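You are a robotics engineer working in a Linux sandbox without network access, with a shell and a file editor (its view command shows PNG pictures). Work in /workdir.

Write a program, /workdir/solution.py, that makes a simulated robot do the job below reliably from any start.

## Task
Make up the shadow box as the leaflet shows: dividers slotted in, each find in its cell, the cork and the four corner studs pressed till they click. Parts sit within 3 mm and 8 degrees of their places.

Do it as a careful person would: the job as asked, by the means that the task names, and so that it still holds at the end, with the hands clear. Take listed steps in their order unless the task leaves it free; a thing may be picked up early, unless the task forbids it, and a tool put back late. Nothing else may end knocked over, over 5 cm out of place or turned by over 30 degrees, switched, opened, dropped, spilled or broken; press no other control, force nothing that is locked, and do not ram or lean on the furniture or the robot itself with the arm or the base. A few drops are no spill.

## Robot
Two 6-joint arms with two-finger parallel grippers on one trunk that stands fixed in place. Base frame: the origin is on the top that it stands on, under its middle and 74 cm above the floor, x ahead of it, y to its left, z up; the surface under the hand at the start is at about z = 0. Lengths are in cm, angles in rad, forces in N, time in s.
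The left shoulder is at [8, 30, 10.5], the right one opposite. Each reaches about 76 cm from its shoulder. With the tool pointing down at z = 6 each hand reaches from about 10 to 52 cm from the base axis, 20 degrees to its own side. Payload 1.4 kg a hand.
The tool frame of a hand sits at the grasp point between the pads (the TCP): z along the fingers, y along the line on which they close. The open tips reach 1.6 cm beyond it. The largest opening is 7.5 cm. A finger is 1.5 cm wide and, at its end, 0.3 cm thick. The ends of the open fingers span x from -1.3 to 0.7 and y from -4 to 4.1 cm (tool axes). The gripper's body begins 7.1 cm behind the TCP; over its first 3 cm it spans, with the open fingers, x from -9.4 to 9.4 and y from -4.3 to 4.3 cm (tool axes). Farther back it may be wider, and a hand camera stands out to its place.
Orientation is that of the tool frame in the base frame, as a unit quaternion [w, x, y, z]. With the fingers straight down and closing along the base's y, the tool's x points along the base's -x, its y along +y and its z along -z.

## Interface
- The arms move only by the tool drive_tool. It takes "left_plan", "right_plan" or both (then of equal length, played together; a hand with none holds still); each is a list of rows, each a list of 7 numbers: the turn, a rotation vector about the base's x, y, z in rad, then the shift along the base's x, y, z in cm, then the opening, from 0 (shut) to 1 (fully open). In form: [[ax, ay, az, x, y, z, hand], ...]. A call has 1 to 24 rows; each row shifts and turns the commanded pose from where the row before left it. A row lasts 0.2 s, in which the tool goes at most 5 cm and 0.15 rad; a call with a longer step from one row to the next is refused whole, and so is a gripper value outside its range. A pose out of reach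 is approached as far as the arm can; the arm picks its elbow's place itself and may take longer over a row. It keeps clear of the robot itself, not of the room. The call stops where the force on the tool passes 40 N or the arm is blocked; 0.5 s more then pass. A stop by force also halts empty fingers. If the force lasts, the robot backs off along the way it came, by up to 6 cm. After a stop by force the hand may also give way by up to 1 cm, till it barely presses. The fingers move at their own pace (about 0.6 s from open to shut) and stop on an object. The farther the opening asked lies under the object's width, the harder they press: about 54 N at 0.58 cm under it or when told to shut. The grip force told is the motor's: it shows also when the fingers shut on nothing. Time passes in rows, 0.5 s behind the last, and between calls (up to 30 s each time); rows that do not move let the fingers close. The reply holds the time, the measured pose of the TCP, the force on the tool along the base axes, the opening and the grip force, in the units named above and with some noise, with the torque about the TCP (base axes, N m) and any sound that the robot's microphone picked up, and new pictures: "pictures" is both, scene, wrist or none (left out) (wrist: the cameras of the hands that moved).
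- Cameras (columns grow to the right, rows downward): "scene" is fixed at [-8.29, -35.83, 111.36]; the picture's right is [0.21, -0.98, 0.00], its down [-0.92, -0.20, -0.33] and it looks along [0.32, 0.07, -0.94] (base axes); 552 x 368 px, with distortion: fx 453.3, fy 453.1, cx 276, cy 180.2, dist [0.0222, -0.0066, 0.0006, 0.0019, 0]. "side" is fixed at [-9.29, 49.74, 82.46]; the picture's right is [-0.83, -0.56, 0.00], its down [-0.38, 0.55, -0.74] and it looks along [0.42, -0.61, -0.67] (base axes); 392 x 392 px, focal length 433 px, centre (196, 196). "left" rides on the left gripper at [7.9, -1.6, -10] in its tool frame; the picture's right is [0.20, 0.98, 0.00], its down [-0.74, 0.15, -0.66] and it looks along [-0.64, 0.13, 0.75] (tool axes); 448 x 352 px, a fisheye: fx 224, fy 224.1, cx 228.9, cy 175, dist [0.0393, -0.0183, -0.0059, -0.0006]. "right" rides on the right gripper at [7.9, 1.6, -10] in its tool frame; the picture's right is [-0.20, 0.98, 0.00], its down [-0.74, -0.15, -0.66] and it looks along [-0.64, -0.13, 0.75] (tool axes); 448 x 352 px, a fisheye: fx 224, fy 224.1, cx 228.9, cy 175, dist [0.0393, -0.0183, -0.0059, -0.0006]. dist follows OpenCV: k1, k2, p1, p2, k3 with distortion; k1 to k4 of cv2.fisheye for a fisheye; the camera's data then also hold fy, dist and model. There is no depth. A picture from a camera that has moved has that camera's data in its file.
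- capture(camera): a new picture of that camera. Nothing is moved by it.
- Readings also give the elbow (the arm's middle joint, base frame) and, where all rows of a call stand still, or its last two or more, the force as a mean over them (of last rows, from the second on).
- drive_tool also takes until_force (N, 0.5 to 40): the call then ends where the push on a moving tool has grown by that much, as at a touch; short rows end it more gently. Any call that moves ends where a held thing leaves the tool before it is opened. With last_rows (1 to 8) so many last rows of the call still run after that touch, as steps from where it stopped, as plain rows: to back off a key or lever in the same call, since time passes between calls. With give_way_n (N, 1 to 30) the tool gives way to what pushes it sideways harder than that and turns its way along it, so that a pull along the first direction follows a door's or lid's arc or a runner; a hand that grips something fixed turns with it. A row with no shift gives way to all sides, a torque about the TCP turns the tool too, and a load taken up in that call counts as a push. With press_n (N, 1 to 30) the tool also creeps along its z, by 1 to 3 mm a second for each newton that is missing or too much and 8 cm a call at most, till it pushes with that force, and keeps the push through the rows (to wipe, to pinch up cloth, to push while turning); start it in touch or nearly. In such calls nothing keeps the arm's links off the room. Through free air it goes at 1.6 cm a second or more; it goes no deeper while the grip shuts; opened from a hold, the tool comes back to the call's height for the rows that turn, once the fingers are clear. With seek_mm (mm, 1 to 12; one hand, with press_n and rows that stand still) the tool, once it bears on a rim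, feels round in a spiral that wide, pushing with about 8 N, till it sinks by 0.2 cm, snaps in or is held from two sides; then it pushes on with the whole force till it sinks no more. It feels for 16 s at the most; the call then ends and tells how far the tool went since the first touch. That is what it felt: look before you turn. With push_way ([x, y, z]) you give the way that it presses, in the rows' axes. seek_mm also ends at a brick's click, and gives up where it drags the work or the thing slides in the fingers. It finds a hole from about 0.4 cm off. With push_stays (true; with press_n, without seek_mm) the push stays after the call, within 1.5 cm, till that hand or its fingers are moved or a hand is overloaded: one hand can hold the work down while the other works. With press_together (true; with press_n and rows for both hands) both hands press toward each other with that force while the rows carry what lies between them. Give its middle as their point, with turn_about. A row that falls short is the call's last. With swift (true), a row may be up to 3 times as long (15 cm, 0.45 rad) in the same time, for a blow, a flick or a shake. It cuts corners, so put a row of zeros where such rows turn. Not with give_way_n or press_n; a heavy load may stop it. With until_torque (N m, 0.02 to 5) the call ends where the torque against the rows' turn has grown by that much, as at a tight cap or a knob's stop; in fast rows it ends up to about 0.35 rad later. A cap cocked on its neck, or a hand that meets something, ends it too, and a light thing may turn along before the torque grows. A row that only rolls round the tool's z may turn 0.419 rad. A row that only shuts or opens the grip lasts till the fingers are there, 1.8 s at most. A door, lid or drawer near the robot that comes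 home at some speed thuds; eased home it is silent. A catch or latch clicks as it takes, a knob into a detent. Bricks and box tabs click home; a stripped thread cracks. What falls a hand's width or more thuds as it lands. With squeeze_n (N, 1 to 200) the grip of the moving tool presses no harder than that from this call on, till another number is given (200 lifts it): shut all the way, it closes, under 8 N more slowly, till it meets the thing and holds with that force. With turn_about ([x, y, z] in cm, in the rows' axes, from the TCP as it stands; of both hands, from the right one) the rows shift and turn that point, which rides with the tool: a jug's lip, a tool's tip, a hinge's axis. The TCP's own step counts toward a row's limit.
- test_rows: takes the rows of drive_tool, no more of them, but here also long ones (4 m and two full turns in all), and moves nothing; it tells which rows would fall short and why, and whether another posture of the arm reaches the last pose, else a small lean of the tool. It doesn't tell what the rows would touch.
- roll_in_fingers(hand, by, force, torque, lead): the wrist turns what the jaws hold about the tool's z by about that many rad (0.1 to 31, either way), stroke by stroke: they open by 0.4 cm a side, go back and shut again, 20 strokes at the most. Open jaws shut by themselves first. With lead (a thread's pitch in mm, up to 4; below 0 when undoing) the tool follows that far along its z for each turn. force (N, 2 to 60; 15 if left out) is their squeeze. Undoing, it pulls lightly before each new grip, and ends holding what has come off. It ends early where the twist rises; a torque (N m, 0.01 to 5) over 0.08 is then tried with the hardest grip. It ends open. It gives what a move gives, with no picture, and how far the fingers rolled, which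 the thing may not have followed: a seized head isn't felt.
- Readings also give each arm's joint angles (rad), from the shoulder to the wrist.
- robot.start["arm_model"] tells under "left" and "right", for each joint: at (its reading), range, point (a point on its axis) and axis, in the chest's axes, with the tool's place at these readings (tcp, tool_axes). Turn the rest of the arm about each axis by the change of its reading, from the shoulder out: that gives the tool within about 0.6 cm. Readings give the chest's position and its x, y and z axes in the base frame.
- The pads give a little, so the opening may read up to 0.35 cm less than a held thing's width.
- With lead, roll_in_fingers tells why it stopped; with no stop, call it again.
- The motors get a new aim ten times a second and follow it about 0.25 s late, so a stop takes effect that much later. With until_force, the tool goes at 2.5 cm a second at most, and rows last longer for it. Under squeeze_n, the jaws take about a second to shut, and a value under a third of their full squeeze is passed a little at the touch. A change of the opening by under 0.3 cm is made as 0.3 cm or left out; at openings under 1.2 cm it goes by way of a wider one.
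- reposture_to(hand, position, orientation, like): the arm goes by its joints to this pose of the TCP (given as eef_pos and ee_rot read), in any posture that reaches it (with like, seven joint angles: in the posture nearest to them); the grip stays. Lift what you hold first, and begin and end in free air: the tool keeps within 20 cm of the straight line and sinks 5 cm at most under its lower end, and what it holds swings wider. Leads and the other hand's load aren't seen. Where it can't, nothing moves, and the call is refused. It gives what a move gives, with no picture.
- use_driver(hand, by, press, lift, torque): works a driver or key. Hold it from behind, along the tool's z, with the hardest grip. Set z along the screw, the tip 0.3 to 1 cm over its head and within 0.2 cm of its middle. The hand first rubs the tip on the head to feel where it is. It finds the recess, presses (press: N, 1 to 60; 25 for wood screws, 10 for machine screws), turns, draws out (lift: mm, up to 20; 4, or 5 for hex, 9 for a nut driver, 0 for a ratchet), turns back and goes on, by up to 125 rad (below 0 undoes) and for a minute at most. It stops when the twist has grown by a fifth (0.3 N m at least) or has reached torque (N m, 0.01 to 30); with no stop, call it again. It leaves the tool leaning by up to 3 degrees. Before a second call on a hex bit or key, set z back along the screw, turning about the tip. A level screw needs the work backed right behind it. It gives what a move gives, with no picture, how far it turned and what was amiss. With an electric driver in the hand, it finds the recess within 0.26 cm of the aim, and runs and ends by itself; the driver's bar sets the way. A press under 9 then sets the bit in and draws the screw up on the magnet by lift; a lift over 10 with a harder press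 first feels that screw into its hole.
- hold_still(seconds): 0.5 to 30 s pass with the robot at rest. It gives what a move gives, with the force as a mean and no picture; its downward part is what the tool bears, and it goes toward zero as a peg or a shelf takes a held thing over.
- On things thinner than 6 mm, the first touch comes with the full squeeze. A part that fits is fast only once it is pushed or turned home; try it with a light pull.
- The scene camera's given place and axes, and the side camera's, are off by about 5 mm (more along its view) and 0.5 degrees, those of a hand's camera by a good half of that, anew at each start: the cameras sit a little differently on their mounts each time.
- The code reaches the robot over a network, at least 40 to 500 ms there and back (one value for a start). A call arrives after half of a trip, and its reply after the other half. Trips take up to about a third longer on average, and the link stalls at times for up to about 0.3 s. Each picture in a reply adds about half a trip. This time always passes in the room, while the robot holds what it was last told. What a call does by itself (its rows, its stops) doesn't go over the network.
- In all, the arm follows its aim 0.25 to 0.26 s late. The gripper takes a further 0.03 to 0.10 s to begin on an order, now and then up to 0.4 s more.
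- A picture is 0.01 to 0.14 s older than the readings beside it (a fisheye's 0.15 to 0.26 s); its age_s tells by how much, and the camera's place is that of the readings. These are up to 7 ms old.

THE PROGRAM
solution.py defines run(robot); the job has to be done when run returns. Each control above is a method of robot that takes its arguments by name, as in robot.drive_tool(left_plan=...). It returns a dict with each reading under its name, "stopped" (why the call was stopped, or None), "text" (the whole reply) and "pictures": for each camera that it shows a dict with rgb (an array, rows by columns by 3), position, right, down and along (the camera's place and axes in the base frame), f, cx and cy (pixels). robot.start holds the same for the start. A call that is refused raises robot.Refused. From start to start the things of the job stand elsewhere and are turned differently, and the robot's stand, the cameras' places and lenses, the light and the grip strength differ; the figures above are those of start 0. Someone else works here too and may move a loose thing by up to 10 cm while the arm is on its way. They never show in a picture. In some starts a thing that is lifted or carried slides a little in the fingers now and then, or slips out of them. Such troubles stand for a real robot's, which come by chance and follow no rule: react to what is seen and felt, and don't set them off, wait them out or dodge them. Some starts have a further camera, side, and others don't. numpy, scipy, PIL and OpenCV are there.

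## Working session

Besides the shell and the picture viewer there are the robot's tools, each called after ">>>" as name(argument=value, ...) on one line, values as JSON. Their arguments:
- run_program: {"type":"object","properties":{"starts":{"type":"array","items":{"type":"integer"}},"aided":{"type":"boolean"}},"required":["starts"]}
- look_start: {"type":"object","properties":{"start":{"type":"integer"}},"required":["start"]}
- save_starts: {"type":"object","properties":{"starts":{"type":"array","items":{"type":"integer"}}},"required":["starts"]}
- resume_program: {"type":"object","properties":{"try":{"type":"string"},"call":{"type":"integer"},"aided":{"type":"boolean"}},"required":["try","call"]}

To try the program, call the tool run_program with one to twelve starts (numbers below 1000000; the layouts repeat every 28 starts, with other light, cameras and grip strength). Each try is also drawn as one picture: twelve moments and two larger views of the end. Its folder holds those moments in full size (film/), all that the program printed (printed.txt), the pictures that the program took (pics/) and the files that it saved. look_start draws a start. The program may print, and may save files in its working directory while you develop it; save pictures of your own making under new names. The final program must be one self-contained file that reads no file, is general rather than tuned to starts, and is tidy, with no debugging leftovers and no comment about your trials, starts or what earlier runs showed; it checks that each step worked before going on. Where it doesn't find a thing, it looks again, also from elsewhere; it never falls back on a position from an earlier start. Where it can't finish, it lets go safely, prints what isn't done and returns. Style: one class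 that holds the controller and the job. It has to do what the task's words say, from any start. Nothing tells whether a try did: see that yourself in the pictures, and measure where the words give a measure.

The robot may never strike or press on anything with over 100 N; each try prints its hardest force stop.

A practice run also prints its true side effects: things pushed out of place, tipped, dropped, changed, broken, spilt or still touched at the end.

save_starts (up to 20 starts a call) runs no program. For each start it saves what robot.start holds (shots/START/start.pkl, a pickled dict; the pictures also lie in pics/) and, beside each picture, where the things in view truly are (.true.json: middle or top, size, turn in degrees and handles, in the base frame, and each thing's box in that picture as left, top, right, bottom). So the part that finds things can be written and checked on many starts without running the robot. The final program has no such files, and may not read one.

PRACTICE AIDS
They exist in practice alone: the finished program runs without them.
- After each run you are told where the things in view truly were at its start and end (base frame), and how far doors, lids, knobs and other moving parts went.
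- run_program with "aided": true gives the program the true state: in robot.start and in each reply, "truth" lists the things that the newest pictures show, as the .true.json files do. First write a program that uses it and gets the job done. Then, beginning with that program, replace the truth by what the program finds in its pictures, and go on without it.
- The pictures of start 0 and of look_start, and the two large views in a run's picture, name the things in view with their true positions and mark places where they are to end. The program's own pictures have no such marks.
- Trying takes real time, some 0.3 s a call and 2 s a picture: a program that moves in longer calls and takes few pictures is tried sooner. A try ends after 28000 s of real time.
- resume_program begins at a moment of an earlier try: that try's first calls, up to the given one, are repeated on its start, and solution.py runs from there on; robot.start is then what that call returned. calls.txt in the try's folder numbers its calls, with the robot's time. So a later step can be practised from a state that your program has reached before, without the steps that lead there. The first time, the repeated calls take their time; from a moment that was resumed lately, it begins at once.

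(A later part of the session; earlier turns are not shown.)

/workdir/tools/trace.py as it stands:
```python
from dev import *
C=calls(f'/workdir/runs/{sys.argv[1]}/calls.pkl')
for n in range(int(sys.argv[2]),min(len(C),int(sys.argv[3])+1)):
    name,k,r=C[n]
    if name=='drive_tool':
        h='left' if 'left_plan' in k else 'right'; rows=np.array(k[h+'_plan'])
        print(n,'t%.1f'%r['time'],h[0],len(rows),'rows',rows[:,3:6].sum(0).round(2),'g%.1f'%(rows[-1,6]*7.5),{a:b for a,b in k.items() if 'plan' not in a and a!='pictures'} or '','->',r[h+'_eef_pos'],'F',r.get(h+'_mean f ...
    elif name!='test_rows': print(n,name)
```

View /workdir/runs/018_start3/film.png

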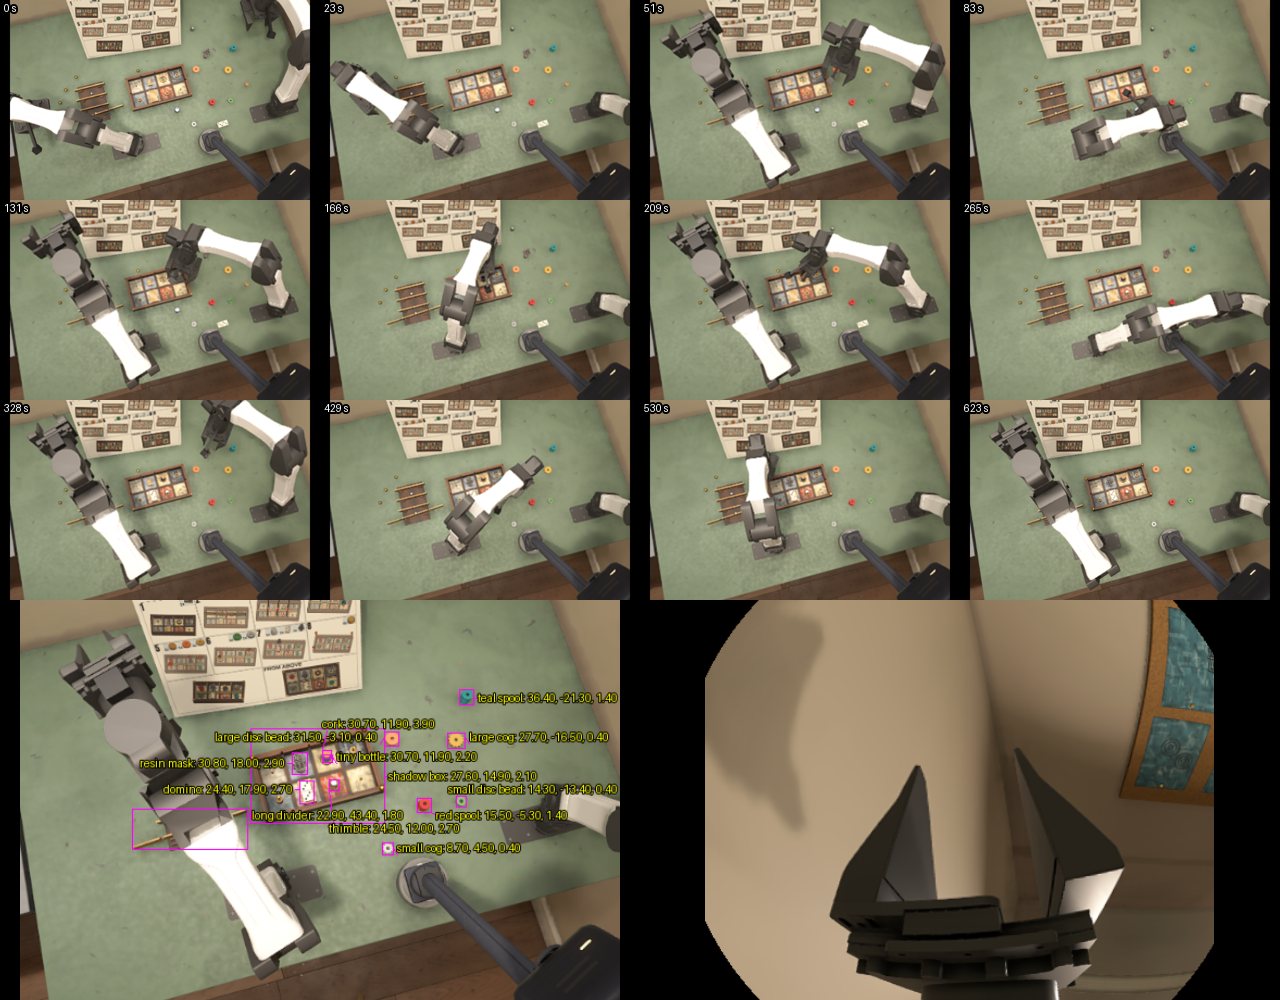

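```bash
cd /workdir; grep -v -E "glide (feel_table|rise|ease)|  table" runs/018_start1/log.txt | cut -c1-150 | head -230
```

```text
#0 t0 /workdir/build/all_6a020a.py
#50 t97 calibrate True 9 [27.34 -10.43 4.65 -0.01]
#50 t97 STOCK missing []
#50 t97 PLAN bottle right lean 10 cost 2.0 from [41 4] to [30 -14] 
#52 t132  measure bottle 0.67 [-0.22 0.06 -0.13 0.00]
#52 t132  measure corner stud 0.81 [0.01 -0.02 0.00 -0.00]
#53 t134  settle True n 1 err [-0.24 -0.09 -0.14] 
#54 t136  measure bottle 0.76 [0.11 -0.21 0.00 -0.00]
#57 t141  settle True n 3 err [0.01 -0.04 -0.08] 
#58 t143  close True 1.89 24.5 [-0.05 0.03 0.38]
#59 t144 pick True
#61 t147  box share 0.78 n 412 [0.07 0.17 0.09] [1 5 -4]
#61 t147  held merit 0.76 n 63 [0.04 0.02 0.01] [6 4 -0]  
#62 t149  settle True n 1 err [0.08 -0.02 -0.19] miss [0.08 0.03 0.89] 2
#63 t149  box share 0.80 n 355 [0.11 -0.04 -0.01] [-8 2 -1]
#63 t149  held merit 0.71 n 59 [0.03 -0.00 0.01] [-1 -7 0]  miss [0.14 0.16 0.99] 1
#67 t157  settle True n 4 err [0.02 -0.03 0.04] miss [0.04 -0.00 0.97] 1
#68 t158  glide insert  err [0.11 -0.05 0.67] F [-1 1 5] miss [0.12 0.04 0.55] -2
#70 t159  box share 0.82 n 316 [0.06 -0.05 -0.02] [-8 -3 -1]
#70 t159  held merit 0.70 n 58 [-0.02 0.00 -0.00] [2 3 -0]  miss [0.11 -0.04 0.39] 1
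#70 t159  BLOCKED excess -0.24 miss [0.22 -0.07 0.63] 1
#75 t168  settle True n 5 err [-0.07 0.02 0.02] miss [-0.05 -0.04 0.95] 1
#76 t170  glide insert  err [0.01 -0.06 0.48] F [-1 -0 5] miss [0.06 -0.04 0.36] -1
#78 t171  box share 0.82 n 348 [-0.02 0.00 0.02] [-3 3 1]
#78 t171  held merit 0.77 n 65 [0.02 0.01 0.00] [1 -1 -0]  miss [0.11 -0.11 0.37] -2
#78 t171  BLOCKED excess -0.26 miss [0.22 -0.14 0.63] -2
#83 t180  settle True n 5 err [-0.02 -0.09 -0.05] miss [0.13 -0.08 0.88] -6
#84 t182  glide insert  err [0.02 -0.13 0.67] F [-3 0 6] miss [0.19 -0.08 0.55] -6
#86 t182  box share 0.82 n 342 [-0.02 -0.05 -0.00] [-5 4 0]
#86 t182  held merit 0.70 n 65 [-0.36 -0.03 0.35] [12 30 -0] SLID miss [-0.06 -0.04 0.23] -2
#86 t182  BLOCKED excess -0.40 miss [0.11 -0.08 0.63] -2
#91 t192  settle True n 5 err [0.08 0.35 0.31] miss [-0.29 0.31 1.23] 4
#92 t194  glide insert  err [0.05 0.32 1.26] F [-3 -0 10] miss [-0.29 0.29 1.13] 5
#94 t195  box share 0.80 n 366 [-0.07 -0.04 -0.01] [-4 2 -0]
#94 t195  held merit 0.58 n 50 [0.05 -0.01 0.01] [-1 -3 0]  miss [-0.18 0.29 1.21] 7
#94 t195  BLOCKED excess 0.58 miss [-0.18 0.29 1.21] 7
#99 t204  settle True n 5 err [0.03 0.07 0.22] miss [-0.03 0.15 1.15] 1
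#100 t206  glide insert  err [0.04 0.02 1.17] F [-5 2 18] miss [0.02 0.13 1.05] 4
#102 t207  box share 0.77 n 345 [-0.02 0.01 -0.03] [-3 3 -1]
#102 t207  held merit 0.65 n 57 [0.06 0.00 0.01] [-2 -0 -0]  miss [0.09 0.13 1.16] 5
#102 t207  BLOCKED excess 0.53 miss [0.09 0.13 1.16] 5
#107 t216  settle True n 5 err [0.20 0.03 0.13] miss [0.12 0.11 1.06] -2
#108 t218  glide insert  err [0.20 0.00 1.08] F [-5 1 19] miss [0.15 0.11 0.96] 0
#110 t218  box share 0.78 n 342 [-0.01 -0.10 -0.10] [-5 4 -1]
#110 t218  held merit 0.66 n 58 [0.01 0.00 0.00] [-0 1 0]  miss [0.24 0.16 1.15] -1
#110 t218  BLOCKED excess 0.52 miss [0.24 0.16 1.15] -1
#115 t228  settle True n 5 err [0.21 -0.03 0.23] miss [0.32 0.15 1.17] 2
#116 t230  glide insert  err [0.22 -0.03 1.19] F [-3 4 20] miss [0.33 0.16 1.08] 3
#118 t230  box share 0.78 n 334 [0.00 -0.02 -0.10] [-3 2 -1]
#118 t230  held merit 0.66 n 57 [-0.00 -0.00 0.00] [1 3 0]  miss [0.34 0.13 1.13] 2
#118 t230  BLOCKED excess 0.50 miss [0.34 0.13 1.13] 2
#123 t240  settle True n 5 err [0.00 -0.33 -0.24] miss [0.13 -0.23 0.70] -1
#124 t241  glide insert  err [0.03 -0.33 0.75] F [-0 1 9] miss [0.14 -0.19 0.63] -0
#126 t242  box share 0.77 n 316 [-0.02 -0.12 0.03] [-4 4 -3]
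#126 t242  held merit 0.59 n 52 [-0.01 0.01 -0.00] [0 0 0]  miss [0.29 -0.17 0.58] 5
#126 t242  BLOCKED excess -0.05 miss [0.31 -0.18 0.63] 5
#131 t252  settle True n 5 err [-0.21 -0.03 0.23] miss [-0.03 -0.10 1.16] -3
#132 t253  glide insert  err [-0.12 -0.16 0.74] F [-2 1 10] miss [0.13 -0.12 0.62] -5
#134 t254  box share 0.82 n 335 [-0.15 -0.24 0.01] [-0 5 -11]
#134 t254  held merit 0.62 n 55 [-0.01 0.00 -0.00] [-1 1 -0]  miss [0.35 -0.06 0.66] 5
#134 t254  BLOCKED excess 0.03 miss [0.34 -0.06 0.63] 5
#139 t264  settle True n 5 err [0.14 0.17 0.22] miss [-0.14 0.15 1.15] 3
#140 t266  glide insert  err [0.13 0.16 1.17] F [-4 2 14] miss [-0.12 0.16 1.05] 4
#142 t266  box share 0.77 n 343 [-0.21 -0.29 -0.02] [-2 1 -2]
#142 t266  held merit 0.73 n 64 [-0.01 -0.00 -0.00] [1 2 0]  miss [0.15 0.22 1.15] 2
#142 t266  BLOCKED excess 0.52 miss [0.15 0.22 1.15] 2
#147 t276  settle True n 5 err [0.15 0.04 0.17] miss [0.17 0.06 1.10] -2
#148 t277  glide insert  err [0.18 0.08 1.14] F [-3 3 18] miss [0.16 0.11 1.02] -0
#150 t278  box share 0.77 n 333 [-0.10 -0.21 -0.07] [-6 3 1]
#150 t278  held merit 0.62 n 55 [0.01 -0.02 0.00] [-1 1 0]  miss [0.29 0.15 1.14] 2
#150 t278  BLOCKED excess 0.51 miss [0.29 0.15 1.14] 2
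#155 t288  settle True n 5 err [-0.05 -0.29 -0.25] miss [0.11 -0.16 0.69] 2
#156 t289  glide insert  err [-0.07 -0.26 0.74] F [-1 -2 9] miss [0.08 -0.14 0.63] -1
#158 t290  box share 0.78 n 321 [-0.15 -0.20 0.01] [-3 4 -0]
#158 t290  held merit 0.60 n 53 [-0.01 0.00 -0.00] [-1 -2 -0]  miss [0.28 -0.16 0.60] -1
#158 t290  BLOCKED excess -0.03 miss [0.29 -0.16 0.63] -1
#158 t290 insert False miss [0.29 -0.16 0.63] -1
#160 t292   deliver -> False
#160 t292 SET_DOWN
#162 t295  held merit 0.65 n 57 [0.02 0.00 0.00] [-2 -3 -0]  
#164 t299  settle True n 2 err [-0.02 0.06 -0.28] 
#168 t304   set_down -> True
#168 t304 PLAN bottle right lean 0 cost 0.8 from [37 -22] to [30 -13] 
#170 t307  measure bottle 0.83 [-0.30 0.40 -0.15 -0.00]
#170 t307  measure mask 0.51 [0.05 -0.11 0.01 -0.01]
#171 t310  settle True n 1 err [-0.14 -0.04 -0.10] 
#172 t311  measure bottle 0.85 [-0.07 -0.03 0.00 0.00]
#175 t317  settle True n 3 err [0.09 -0.05 0.01] 
#176 t319  close True 1.88 25.1 [-0.00 -0.02 0.08]
#177 t320 pick True
#179 t323  box share 0.83 n 605 [-0.10 -0.27 -0.03] [-5 3 -6]
#179 t323  held merit 0.78 n 67 [-0.00 0.01 -0.00] [5 -2 -0]  
#180 t325  settle True n 1 err [-0.10 0.13 -0.00] miss [0.10 -0.13 1.08] 2
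#181 t325  box share 0.82 n 567 [0.02 -0.10 -0.04] [-5 3 -7]
#181 t325  held merit 0.82 n 70 [0.01 -0.01 -0.00] [-1 -1 -0]  miss [0.11 -0.21 1.10] 6
#186 t334  settle True n 5 err [-0.06 -0.03 -0.12] miss [0.06 0.04 0.81] -2
#187 t336  glide insert  err [0.04 -0.01 0.05] F [-0 0 1] miss [-0.05 0.00 -0.07] -2
#188 t337  glide insert  err [0.06 -0.01 0.31] F [-0 1 4] miss [-0.07 0.00 -0.14] -2
#188 t337 insert True miss [-0.07 0.00 -0.14] -2
#191 t340  box share 0.82 n 589 [0.01 -0.05 -0.01] [-6 3 -1]
#191 t340 SEATED bottle rating 0.84 share 0.84 n 75 [0.00 -0.04 0.00] [-7 -9 -0]
#191 t340 PLAN cork right lean 30 cost 3.0 from [16 -30] to [29 -13] 
#193 t344  measure teal spool 0.92 [-0.11 -0.26 -0.05 0.00]
#193 t344  measure cork 0.98 [-0.15 -0.33 -0.03 -0.00]
#194 t346  settle True n 1 err [-0.01 -0.06 0.04] 
#195 t347  measure cork 1.00 [-0.14 0.13 -0.00 0.00]
#196 t349  settle True n 1 err [0.02 -0.07 0.04] 
#197 t350  close True 1.48 50.7 [-0.04 0.04 -0.05]
#198 t352 pick True
#200 t355  box share 0.76 n 486 [-0.04 -0.21 -0.11] [-7 -3 3]
#200 t355  held merit 0.70 n 13 [0.00 0.01 0.00] [1 1 0]  
#201 t357  settle True n 1 err [-0.14 0.18 0.16] miss [0.23 -0.02 1.11] 3
#202 t357  box share 0.76 n 462 [0.08 -0.00 -0.11] [-5 -2 -1]
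#202 t357  held merit 0.78 n 14 [-0.04 0.00 -0.02] [-0 0 0]  miss [0.30 -0.04 1.11] 5
#205 t362  settle True n 3 err [0.06 -0.00 -0.01] miss [-0.05 -0.04 0.79] 2
#206 t364  glide insert  err [0.00 0.03 0.39] F [1 -0 3] miss [0.04 -0.03 0.14] 2
#207 t366  glide press 6 err [0.14 0.01 0.13] F [0 0 8] miss [-0.06 -0.14 -0.07] -4
#208 t367  glide press 12 err [0.15 -0.05 0.01] F [-1 -0 15] miss [-0.13 -0.12 -0.19] -3
#209 t369 drive True None ['heard: snap']
#209 t369  glide press 18 err [0.20 -0.07 -0.20] F [-2 -0 22] miss [-0.19 -0.14 -0.40] -2
#209 t369 insert True miss [-0.19 -0.14 -0.40] -2
#212 t373  box share 0.77 n 486 [0.01 0.02 -0.05] [-5 -2 -3]
#212 t373 SEATED cork rating 0.80 share 0.80 n 24 [-0.07 -0.02 -0.00] [-1 -2 -0]
#212 t373 PLAN thimble right lean 0 cost 0.8 from [15 -7] to [23 -13] 
#214 t378  measure thimble 0.67 [0.01 0.14 0.03 -0.00]
#215 t379  settle True n 1 err [-0.08 0.07 -0.23] 
#216 t381  measure thimble 0.64 [0.09 -0.18 0.00 0.00]
#219 t386  settle True n 3 err [-0.07 0.11 0.07] 
#220 t388  close True 1.68 23.5 [-0.03 -0.10 -0.09]
#221 t390 pick True
#223 t393  box share 0.83 n 543 [0.01 0.10 0.03] [-9 5 -3]
#223 t393  held merit 0.80 n 30 [-0.06 0.01 0.00] [-4 -0 0]  
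#224 t395  settle True n 1 err [0.01 -0.02 -0.06] miss [-0.01 0.02 1.79] 3
#225 t395  box share 0.83 n 510 [-0.02 -0.05 0.01] [-9 6 -1]
#225 t395  held merit 0.84 n 32 [0.02 -0.00 0.00] [-4 1 0]  miss [-0.03 0.04 1.80] 2
#226 t397  settle True n 1 err [0.01 -0.06 0.06] miss [-0.02 0.06 1.76] -4
#227 t399  glide insert  err [0.07 -0.03 -0.07] F [-0 -0 1] miss [-0.07 0.02 0.58] 4
#228 t400  glide insert  err [-0.01 0.05 0.44] F [2 2 7] miss [0.02 -0.06 -0.01] 8
#228 t400 insert True miss [0.02 -0.06 -0.01] 8
#231 t404  box share 0.83 n 521 [-0.03 -0.10 0.09] [-8 4 3]
#231 t404 SEATED thimble rating 0.67 share 0.67 n 29 [-0.00 0.12 0.01] [15 9 0]
#231 t404 PLAN domino right lean 0 cost 1.1 from [39 -10] to [24 -7] 
#233 t406  measure domino 0.96 [0.22 -0.22 -0.03 -0.00]
#234 t409  settle True n 1 err [-0.08 -0.05 -0.15] 
#235 t410  measure domino 0.92 [-0.03 0.04 0.00 0.00]
#236 t412  settle True n 1 err [0.05 0.03 0.05] 
#237 t414  close True 2.11 24.9 [-0.00 -0.06 0.10]
#238 t415 pick True
#240 t418  box share 0.82 n 493 [-0.13 -0.09 0.06] [-7 6 3]
#240 t418  held merit 0.81 n 78 [0.03 -0.01 -0.00] [-6 -0 -2]  
#241 t420  settle True n 1 err [-0.13 0.12 0.10] miss [0.14 -0.12 0.85] -4
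#242 t420  box share 0.82 n 462 [0.04 -0.01 0.04] [-8 9 -1]
#242 t420  held merit 0.89 n 84 [-0.00 -0.00 -0.00] [-3 1 -1]  miss [0.19 -0.21 0.86] -2
#246 t427  settle True n 4 err [0.04 0.06 0.02] miss [0.15 0.11 0.62] 2
#247 t429  glide insert  err [-0.03 0.07 0.69] F [1 1 8] miss [0.22 0.11 0.23] 2
#249 t430  box share 0.83 n 447 [-0.02 -0.06 0.03] [-7 7 0]
#249 t430  held merit 0.94 n 85 [-0.01 -0.00 -0.00] [-4 1 0]  miss [0.16 0.09 0.25] 2
#249 t430  BLOCKED excess -0.05 miss [0.20 0.08 0.30] 2
#251 t434  settle True n 2 err [0.02 -0.01 -0.00] miss [-0.03 0.01 0.60] 1
#252 t435  glide insert  err [0.03 -0.03 0.55] F [1 1 4] miss [-0.02 0.02 0.10] 1
#253 t436  glide insert  err [0.03 -0.03 0.55] F [1 0 5] miss [-0.02 0.02 0.10] 1
#253 t436 insert True miss [-0.02 0.02 0.10] 1
#256 t440  box share 0.82 n 492 [0.03 0.01 0.05] [-6 5 -0]
#256 t440 SEATED domino rating 0.99 share 0.99 n 97 [0.04 0.01 0.00] [8 1 -0]
#256 t440 PLAN mask right lean 10 cost 1.9 from [41 -18] to [30 -7] 
#258 t444  measure mask 0.85 [-0.09 -0.11 -0.05 0.01]
#259 t447  settle True n 1 err [0.03 -0.13 0.08] 
#260 t448  measure mask 0.94 [0.14 -0.07 0.00 -0.00]
#263 t454  settle True n 3 err [-0.02 -0.01 -0.07] 
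#264 t456  close True 2.98 24.8 [0.00 0.01 0.08]
#265 t457 pick True
#267 t461  box share 0.80 n 563 [-0.09 -0.17 0.00] [-5 1 7]
#267 t461  held merit 0.89 n 117 [-0.14 0.01 -0.03] [8 -0 -1]  
#268 t463  settle True n 1 err [-0.02 0.02 0.09] miss [0.02 -0.01 1.01] 6
#269 t463  box share 0.81 n 529 [0.06 0.03 -0.00] [-2 4 -1]
#269 t463  held merit 0.95 n 123 [-0.01 -0.00 -0.01] [7 -0 -1]  miss [0.12 -0.13 1.01] 9
#274 t473  settle True n 5 err [-0.01 0.02 0.05] miss [0.00 -0.02 0.82] 2
#275 t474  glide insert  err [0.03 0.05 0.34] F [2 1 3] miss [-0.02 -0.06 0.06] 2
#276 t475  glide insert  err [0.02 0.07 0.50] F [3 1 5] miss [-0.02 -0.08 0.05] 1
#276 t475 insert True miss [-0.02 -0.08 0.05] 1
#279 t479  box share 0.77 n 514 [0.00 0.03 0.01] [-4 4 2]
#279 t479 SEATED mask rating 0.86 share 0.86 n 117 [0.04 0.08 0.03] [19 -4 3]
#279 t479 PLAN corner stud left lean 10 cost 1.6 from [33 8] to [34 2] 
#283 t491  measure corner stud 1.00 [0.04 -0.01 0.03 -0.00]
#283 t491  measure corner stud 0.97 [0.10 -0.22 0.02 -0.00]
#284 t493  settle True n 1 err [0.05 -0.15 0.36] 
#285 t494  measure corner stud 0.89 [0.09 0.04 0.00 0.00]
#288 t500  settle True n 3 err [-0.09 0.06 0.04] 
#289 t501  close True 1.16 50.6 [0.10 -0.10 0.04]
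#290 t502 pick True
#292 t504  box share 0.85 n 435 [0.07 0.04 0.12] [0 -5 4]
#292 t504  held merit 0.86 n 12 [-0.01 0.01 0.00] [0 0 0]  
#293 t506  settle True n 1 err [0.03 0.04 -0.17] miss [-0.00 -0.05 0.84] 2
#294 t506  box share 0.83 n 399 [-0.09 0.17 0.07] [-2 -2 6]
#294 t506  held merit 0.97 n 14 [0.02 0.01 -0.00] [0 0 0]  miss [0.05 0.13 0.83] -3
#298 t514  settle True n 4 err [0.05 0.05 -0.07] miss [-0.01 -0.06 0.79] -5
#299 t515  glide insert  err [0.04 -0.03 0.31] F [0 -0 2] miss [-0.05 0.01 0.12] -3
#299 t515 EXPERIMENT
#303 t522  settle True n 4 err [-0.06 0.05 -0.04] miss [0.38 -0.00 0.81] -0
#304 t524  glide press  err [0.00 -0.01 0.69] F [1 -2 7] miss [0.29 0.01 0.59] -1
#307 t530  settle True n 3 err [-0.00 0.01 -0.12] miss [0.16 -0.01 0.72] 4
#308 t531  glide press  err [0.12 -0.07 0.25] F [1 -1 4] miss [-0.00 -0.01 0.15] -0
#310 t534  settle True n 2 err [-0.03 0.05 -0.03] miss [0.05 -0.03 0.82] -0
#311 t536  glide press  err [0.07 -0.02 0.21] F [-0 0 3] miss [-0.07 -0.02 0.11] -1
#312 t538  settle True n 1 err [-0.00 -0.02 -0.03] miss [-0.15 0.02 0.82] 2
#313 t540  glide press  err [-0.07 0.05 0.24] F [1 -1 4] miss [-0.05 -0.00 0.14] -4
#317 t547  settle True n 4 err [-0.07 -0.01 0.03] miss [-0.24 0.04 0.88] -0
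#318 t548  glide press  err [0.00 0.01 0.69] F [1 -1 4] miss [-0.29 -0.02 0.59] 2
#323 t557  settle True n 5 err [-0.06 -0.09 0.08] miss [0.00 0.26 0.93] -1
#324 t559  glide press  err [-0.00 -0.07 0.71] F [1 -2 5] miss [-0.04 0.21 0.61] -1
#325 t561  settle True n 1 err [0.02 0.02 0.02] miss [-0.00 -0.19 0.87] -0
#326 t562  glide press  err [-0.04 -0.12 0.24] F [-0 1 3] miss [-0.04 -0.02 0.14] -3
#327 t564  settle True n 1 err [-0.01 0.04 -0.06] miss [0.03 -0.03 0.79] -1
#328 t566  glide press  err [0.01 -0.01 0.24] F [-1 1 2] miss [-0.01 0.01 0.14] -3
#329 t567  glide press 6 err [0.00 0.00 0.25] F [-0 -1 8] miss [0.00 0.00 0.05] -3
#330 t568  glide press 12 err [-0.05 0.03 0.16] F [0 0 15] miss [0.05 0.00 -0.04] -1
#331 t570 drive True None ['heard: snap']
#331 t570  glide press 18 err [-0.07 0.03 0.03] F [-1 -0 20] miss [0.07 0.02 -0.17] -3
#331 t570 insert True miss [0.07 0.02 -0.17] -3
#334 t574  box share 0.85 n 403 [0.02 0.01 0.09] [-1 -3 -1]
#334 t574 SEATED corner stud rating 0.75 share 0.75 n 15 [0.02 0.07 0.01] [-1 1 -0]
#334 t574 PLAN corner stud right lean 10 cost 1.8 from [44 -5] to [21 3] 
#338 t585  measure corner stud 0.97 [-0.08 0.02 0.02 0.00]
#340 t589  settle True n 2 err [0.07 0.08 0.09] 
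#341 t590  measure corner stud 0.89 [0.11 -0.08 0.00 0.00]
#344 t596  settle True n 3 err [0.01 -0.00 -0.13] 
#345 t597  close True 1.18 51.2 [-0.00 -0.00 0.13]
#346 t598 pick True
#348 t601  box share 0.83 n 382 [-0.06 -0.17 0.10] [-4 8 -5]
#348 t601  held merit 0.47 n 15 [0.03 0.00 0.01] [26 -15 -0] SLID 
```

```bash
cd /workdir; cat tools/show.py; python tools/trace.py 018_start1 53 95 | cut -c1-200
```

```text
# show.py RUN out.png scale half n1 n2 ... : pictures of calls with the logged fits
from dev import *
def fits(run):
    try: return calls(f'/workdir/runs/{run}/fits.pkl')
    except FileNotFoundError: return []
def picture(C,n):
    while not C[n][2].get('pictures'): n-=1
    return list(C[n][2]['pictures'].items())[0]
def shown(run,ns,s,half,box=True,marks=True):
    C=calls(f'/workdir/runs/{run}/calls.pkl'); F=fits(run); out=[]
    for n in ns:
        name,p=picture(C,n); v=Record(image=p['rgb'].astype(np.float32),lens=lens_of(p)); v.clear=np.full(v.image.shape[:2],255,np.uint8)
        im=cv2.resize(bgr(v),None,fx=s,fy=s,interpolation=cv2.INTER_CUBIC); c=project(v.lens,inverse(CAMERA[name])[:3,3]+[0,0,0]) if name in HANDS else (200,180)
        c=project(v.lens,apply(inverse(CAMERA[name]),[0,0,1.8]))
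        for m,nm,hand,gr,items in F:
            if m==n and marks:
                v.clear=clear_pixels(v.lens,np.eye(4),np.empty((0,4)),gr)
                for it,col in zip(items,[(255,255,0),(0,255,255)]):
                    if it and (box or col[0]): draw(v,it[0],it[1],s,it[2],im,col,r=9)
                if nm=='seated': c=project(v.lens,items[0][1][:3,3])
        im=crop(im,c,s,half) if half else im[::-1,::-1].copy()
        cv2.putText(im,str(n),(3,14),0,.5,(255,255,255),1); out.append(im)
    return out
if __name__=='__main__':
    run,s,half,cols=sys.argv[1],float(sys.argv[2]),int(sys.argv[3]),int(sys.argv[4])
    ims=shown(run,[int(a) for a in sys.argv[5:]],s,half,box=not os.environ.get('NOBOX'),marks=not os.environ.get('BARE'))
    while len(ims)%cols: ims.append(ims[0]*0)
    cv2.imwrite('/workdir/v/a.png',np.vstack([np.hstack(ims[i:i+cols]) for i in range(0,len(ims),cols)]))
53 t134.3 r 6 rows [-0.16  0.14 -5.98] g4.0  -> [40.42, 4.59, 2.75] F [-1.21, -1.23, -0.25] o 4.0  
54 t135.7 r 4 rows [ 0.26  0.12 -1.29] g4.0  -> [40.98, 4.82, 1.99] F [0.8, 2.0, 2.5] o 4.0  
55 t137.6 r 6 rows [ 0.1  -0.24  1.52] g4.0  -> [40.93, 4.61, 3.29] F [0.83, 1.52, 0.95] o 4.0  
56 t139.4 r 6 rows [-0.15 -0.14 -0.32] g4.0  -> [40.78, 4.51, 3.11] F [-0.14, -0.12, 0.66] o 4.0  
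57 t141.2 r 6 rows [ 0.   -0.04 -0.14] g4.0  -> [40.79, 4.43, 2.89] F [-1.17, -1.0, 0.65] o 4.0  
58 t143.0 r 2 rows [0. 0. 0.] g0.0 {'squeeze_n': 25} -> [40.78, 4.33, 2.59] F [-0.65, -0.38, 0.27] o 1.89  
59 t144.4 r 4 rows [-0.06 -0.18  5.57] g0.0  -> [40.71, 4.19, 8.37] F [-1.4, -2.6, 0.0] o 1.89  
61 t147.0 r 9 rows [-10.59 -16.85  -0.08] g0.0  -> [30.19, -12.44, 7.86] F [1.04, 1.98, 0.29] o 1.89  
62 t149.0 r 6 rows [ 0.26 -0.   -4.14] g0.0  -> [30.48, -12.67, 3.92] F [-1.06, -0.81, 0.21] o 1.89  
63 capture
64 t151.2 r 6 rows [-0.19 -0.02 -0.06] g0.0  -> [30.26, -12.61, 3.92] F [-0.19, 0.6, 0.71] o 1.89  
65 t153.1 r 6 rows [ 0.03 -0.08 -0.06] g0.0  -> [30.24, -12.63, 3.9] F [-0.54, -0.5, 0.61] o 1.89  
66 t154.8 r 6 rows [ 0.05 -0.06 -0.04] g0.0  -> [30.3, -12.63, 4.0] F [-0.53, 0.57, 0.74] o 1.89  
67 t156.6 r 6 rows [-0.   -0.04 -0.1 ] g0.0  -> [30.32, -12.72, 3.9] F [-0.1, 0.26, 0.93] o 1.89  
68 t158.2 r 5 rows [-0.01  0.03 -1.07] g0.0  -> [30.41, -12.74, 3.48] F [-1.0, 1.0, 5.2] o 1.89  
69 t159.0 r 1 rows [ 0.11 -0.06  0.66] g0.0  -> [30.33, -12.82, 3.3] F [-3.2, -3.0, -0.4] o 1.89  
70 capture
71 t161.2 r 6 rows [-0.2   0.13  0.12] g0.0  -> [30.3, -12.59, 3.57] F [-0.19, 0.11, 0.91] o 1.89  
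72 t163.0 r 6 rows [-0.09 -0.02  0.03] g0.0  -> [30.28, -12.63, 3.65] F [-0.43, 0.12, 0.57] o 1.89  
73 t164.8 r 6 rows [-0.07  0.01 -0.05] g0.0  -> [30.12, -12.6, 3.66] F [-0.57, 1.29, 3.55] o 1.89  
74 t166.5 r 6 rows [ 0.06 -0.01 -0.04] g0.0  -> [30.25, -12.71, 3.49] F [-0.76, -0.31, 0.55] o 1.89  
75 t168.3 r 6 rows [-0.03  0.07  0.07] g0.0  -> [30.14, -12.6, 3.61] F [-0.14, -0.05, 1.57] o 1.89  
76 t169.9 r 5 rows [ 0.06 -0.   -1.05] g0.0  -> [30.23, -12.67, 3.03] F [-0.9, -0.3, 5.4] o 1.89  
77 t170.7 r 1 rows [ 0.01 -0.06  0.48] g0.0  -> [30.24, -12.7, 3.07] F [-0.3, 1.1, 1.6] o 1.89  
78 capture
79 t172.8 r 6 rows [0.01 0.16 0.35] g0.0  -> [30.24, -12.63, 3.26] F [0.82, 1.02, 1.3] o 1.89  
80 t174.6 r 6 rows [-0.01  0.12  0.12] g0.0  -> [30.28, -12.44, 3.65] F [-0.66, 1.26, 3.91] o 1.89  
81 t176.4 r 6 rows [-0.05 -0.07 -0.27] g0.0  -> [30.24, -12.49, 3.63] F [0.09, 1.94, 4.35] o 1.89  
82 t178.2 r 6 rows [-0.01 -0.02 -0.18] g0.0  -> [30.21, -12.61, 3.15] F [0.47, 0.17, 1.2] o 1.89  
83 t180.0 r 6 rows [0.02 0.07 0.16] g0.0  -> [30.21, -12.6, 3.32] F [0.04, -0.15, 1.49] o 1.89  
84 t181.6 r 5 rows [ 0.02  0.07 -1.01] g0.0  -> [30.26, -12.64, 3.0] F [-2.8, 0.1, 6.0] o 1.89  
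85 t182.4 r 1 rows [ 0.02 -0.14  0.67] g0.0  -> [30.26, -12.65, 3.05] F [-1.1, -1.1, 3.5] o 1.89  
86 capture
87 t184.8 r 6 rows [-0.13  0.19  0.33] g0.0  -> [30.16, -12.55, 3.47] F [-0.38, -0.38, 1.76] o 1.89  
88 t186.6 r 6 rows [-0.03  0.1  -0.13] g0.0  -> [30.12, -12.53, 3.04] F [-0.15, -0.61, 1.39] o 1.89  
89 t188.4 r 6 rows [0.01 0.09 0.29] g0.0  -> [30.12, -12.52, 3.26] F [0.36, 0.51, 1.48] o 1.89  
90 t190.2 r 6 rows [0.01 0.05 0.05] g0.0  -> [30.17, -12.39, 3.6] F [0.48, 0.34, 2.17] o 1.89  
91 t192.0 r 6 rows [-0.03 -0.04 -0.19] g0.0  -> [30.21, -12.09, 3.65] F [-0.93, 1.47, 5.52] o 1.89  
92 t193.8 r 6 rows [-0.06 -0.25 -1.26] g0.0  -> [30.18, -12.11, 3.55] F [-2.9, -0.4, 9.5] o 1.89  
93 t194.6 r 1 rows [0.05 0.34 1.26] g0.0  -> [30.2, -12.1, 3.62] F [0.5, -0.1, 3.5] o 1.89  
94 capture
95 t197.1 r 6 rows [-0.   -0.25 -0.22] g0.0  -> [30.19, -12.16, 3.61] F [-0.84, 1.66, 6.07] o 1.89  
```

```bash
cd /workdir; NOBOX=1 python tools/show.py 018_start3 5 40 4 283 285 287 289 111 113 185 187; grep -n "SLID" runs/018_start1/log.txt | tail -8 | cut -c1-140
```

```text
36:#86 t182  held merit 0.70 n 65 [-0.36 -0.03 0.35] [12 30 -0] SLID miss [-0.06 -0.04 0.23] -2
285:#348 t601  held merit 0.47 n 15 [0.03 0.00 0.01] [26 -15 -0] SLID 
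288:#350 t604  held merit 0.32 n 14 [0.01 0.01 -0.00] [-0 -0 -0] SLID miss [0.04 -0.18 1.40] 4
```

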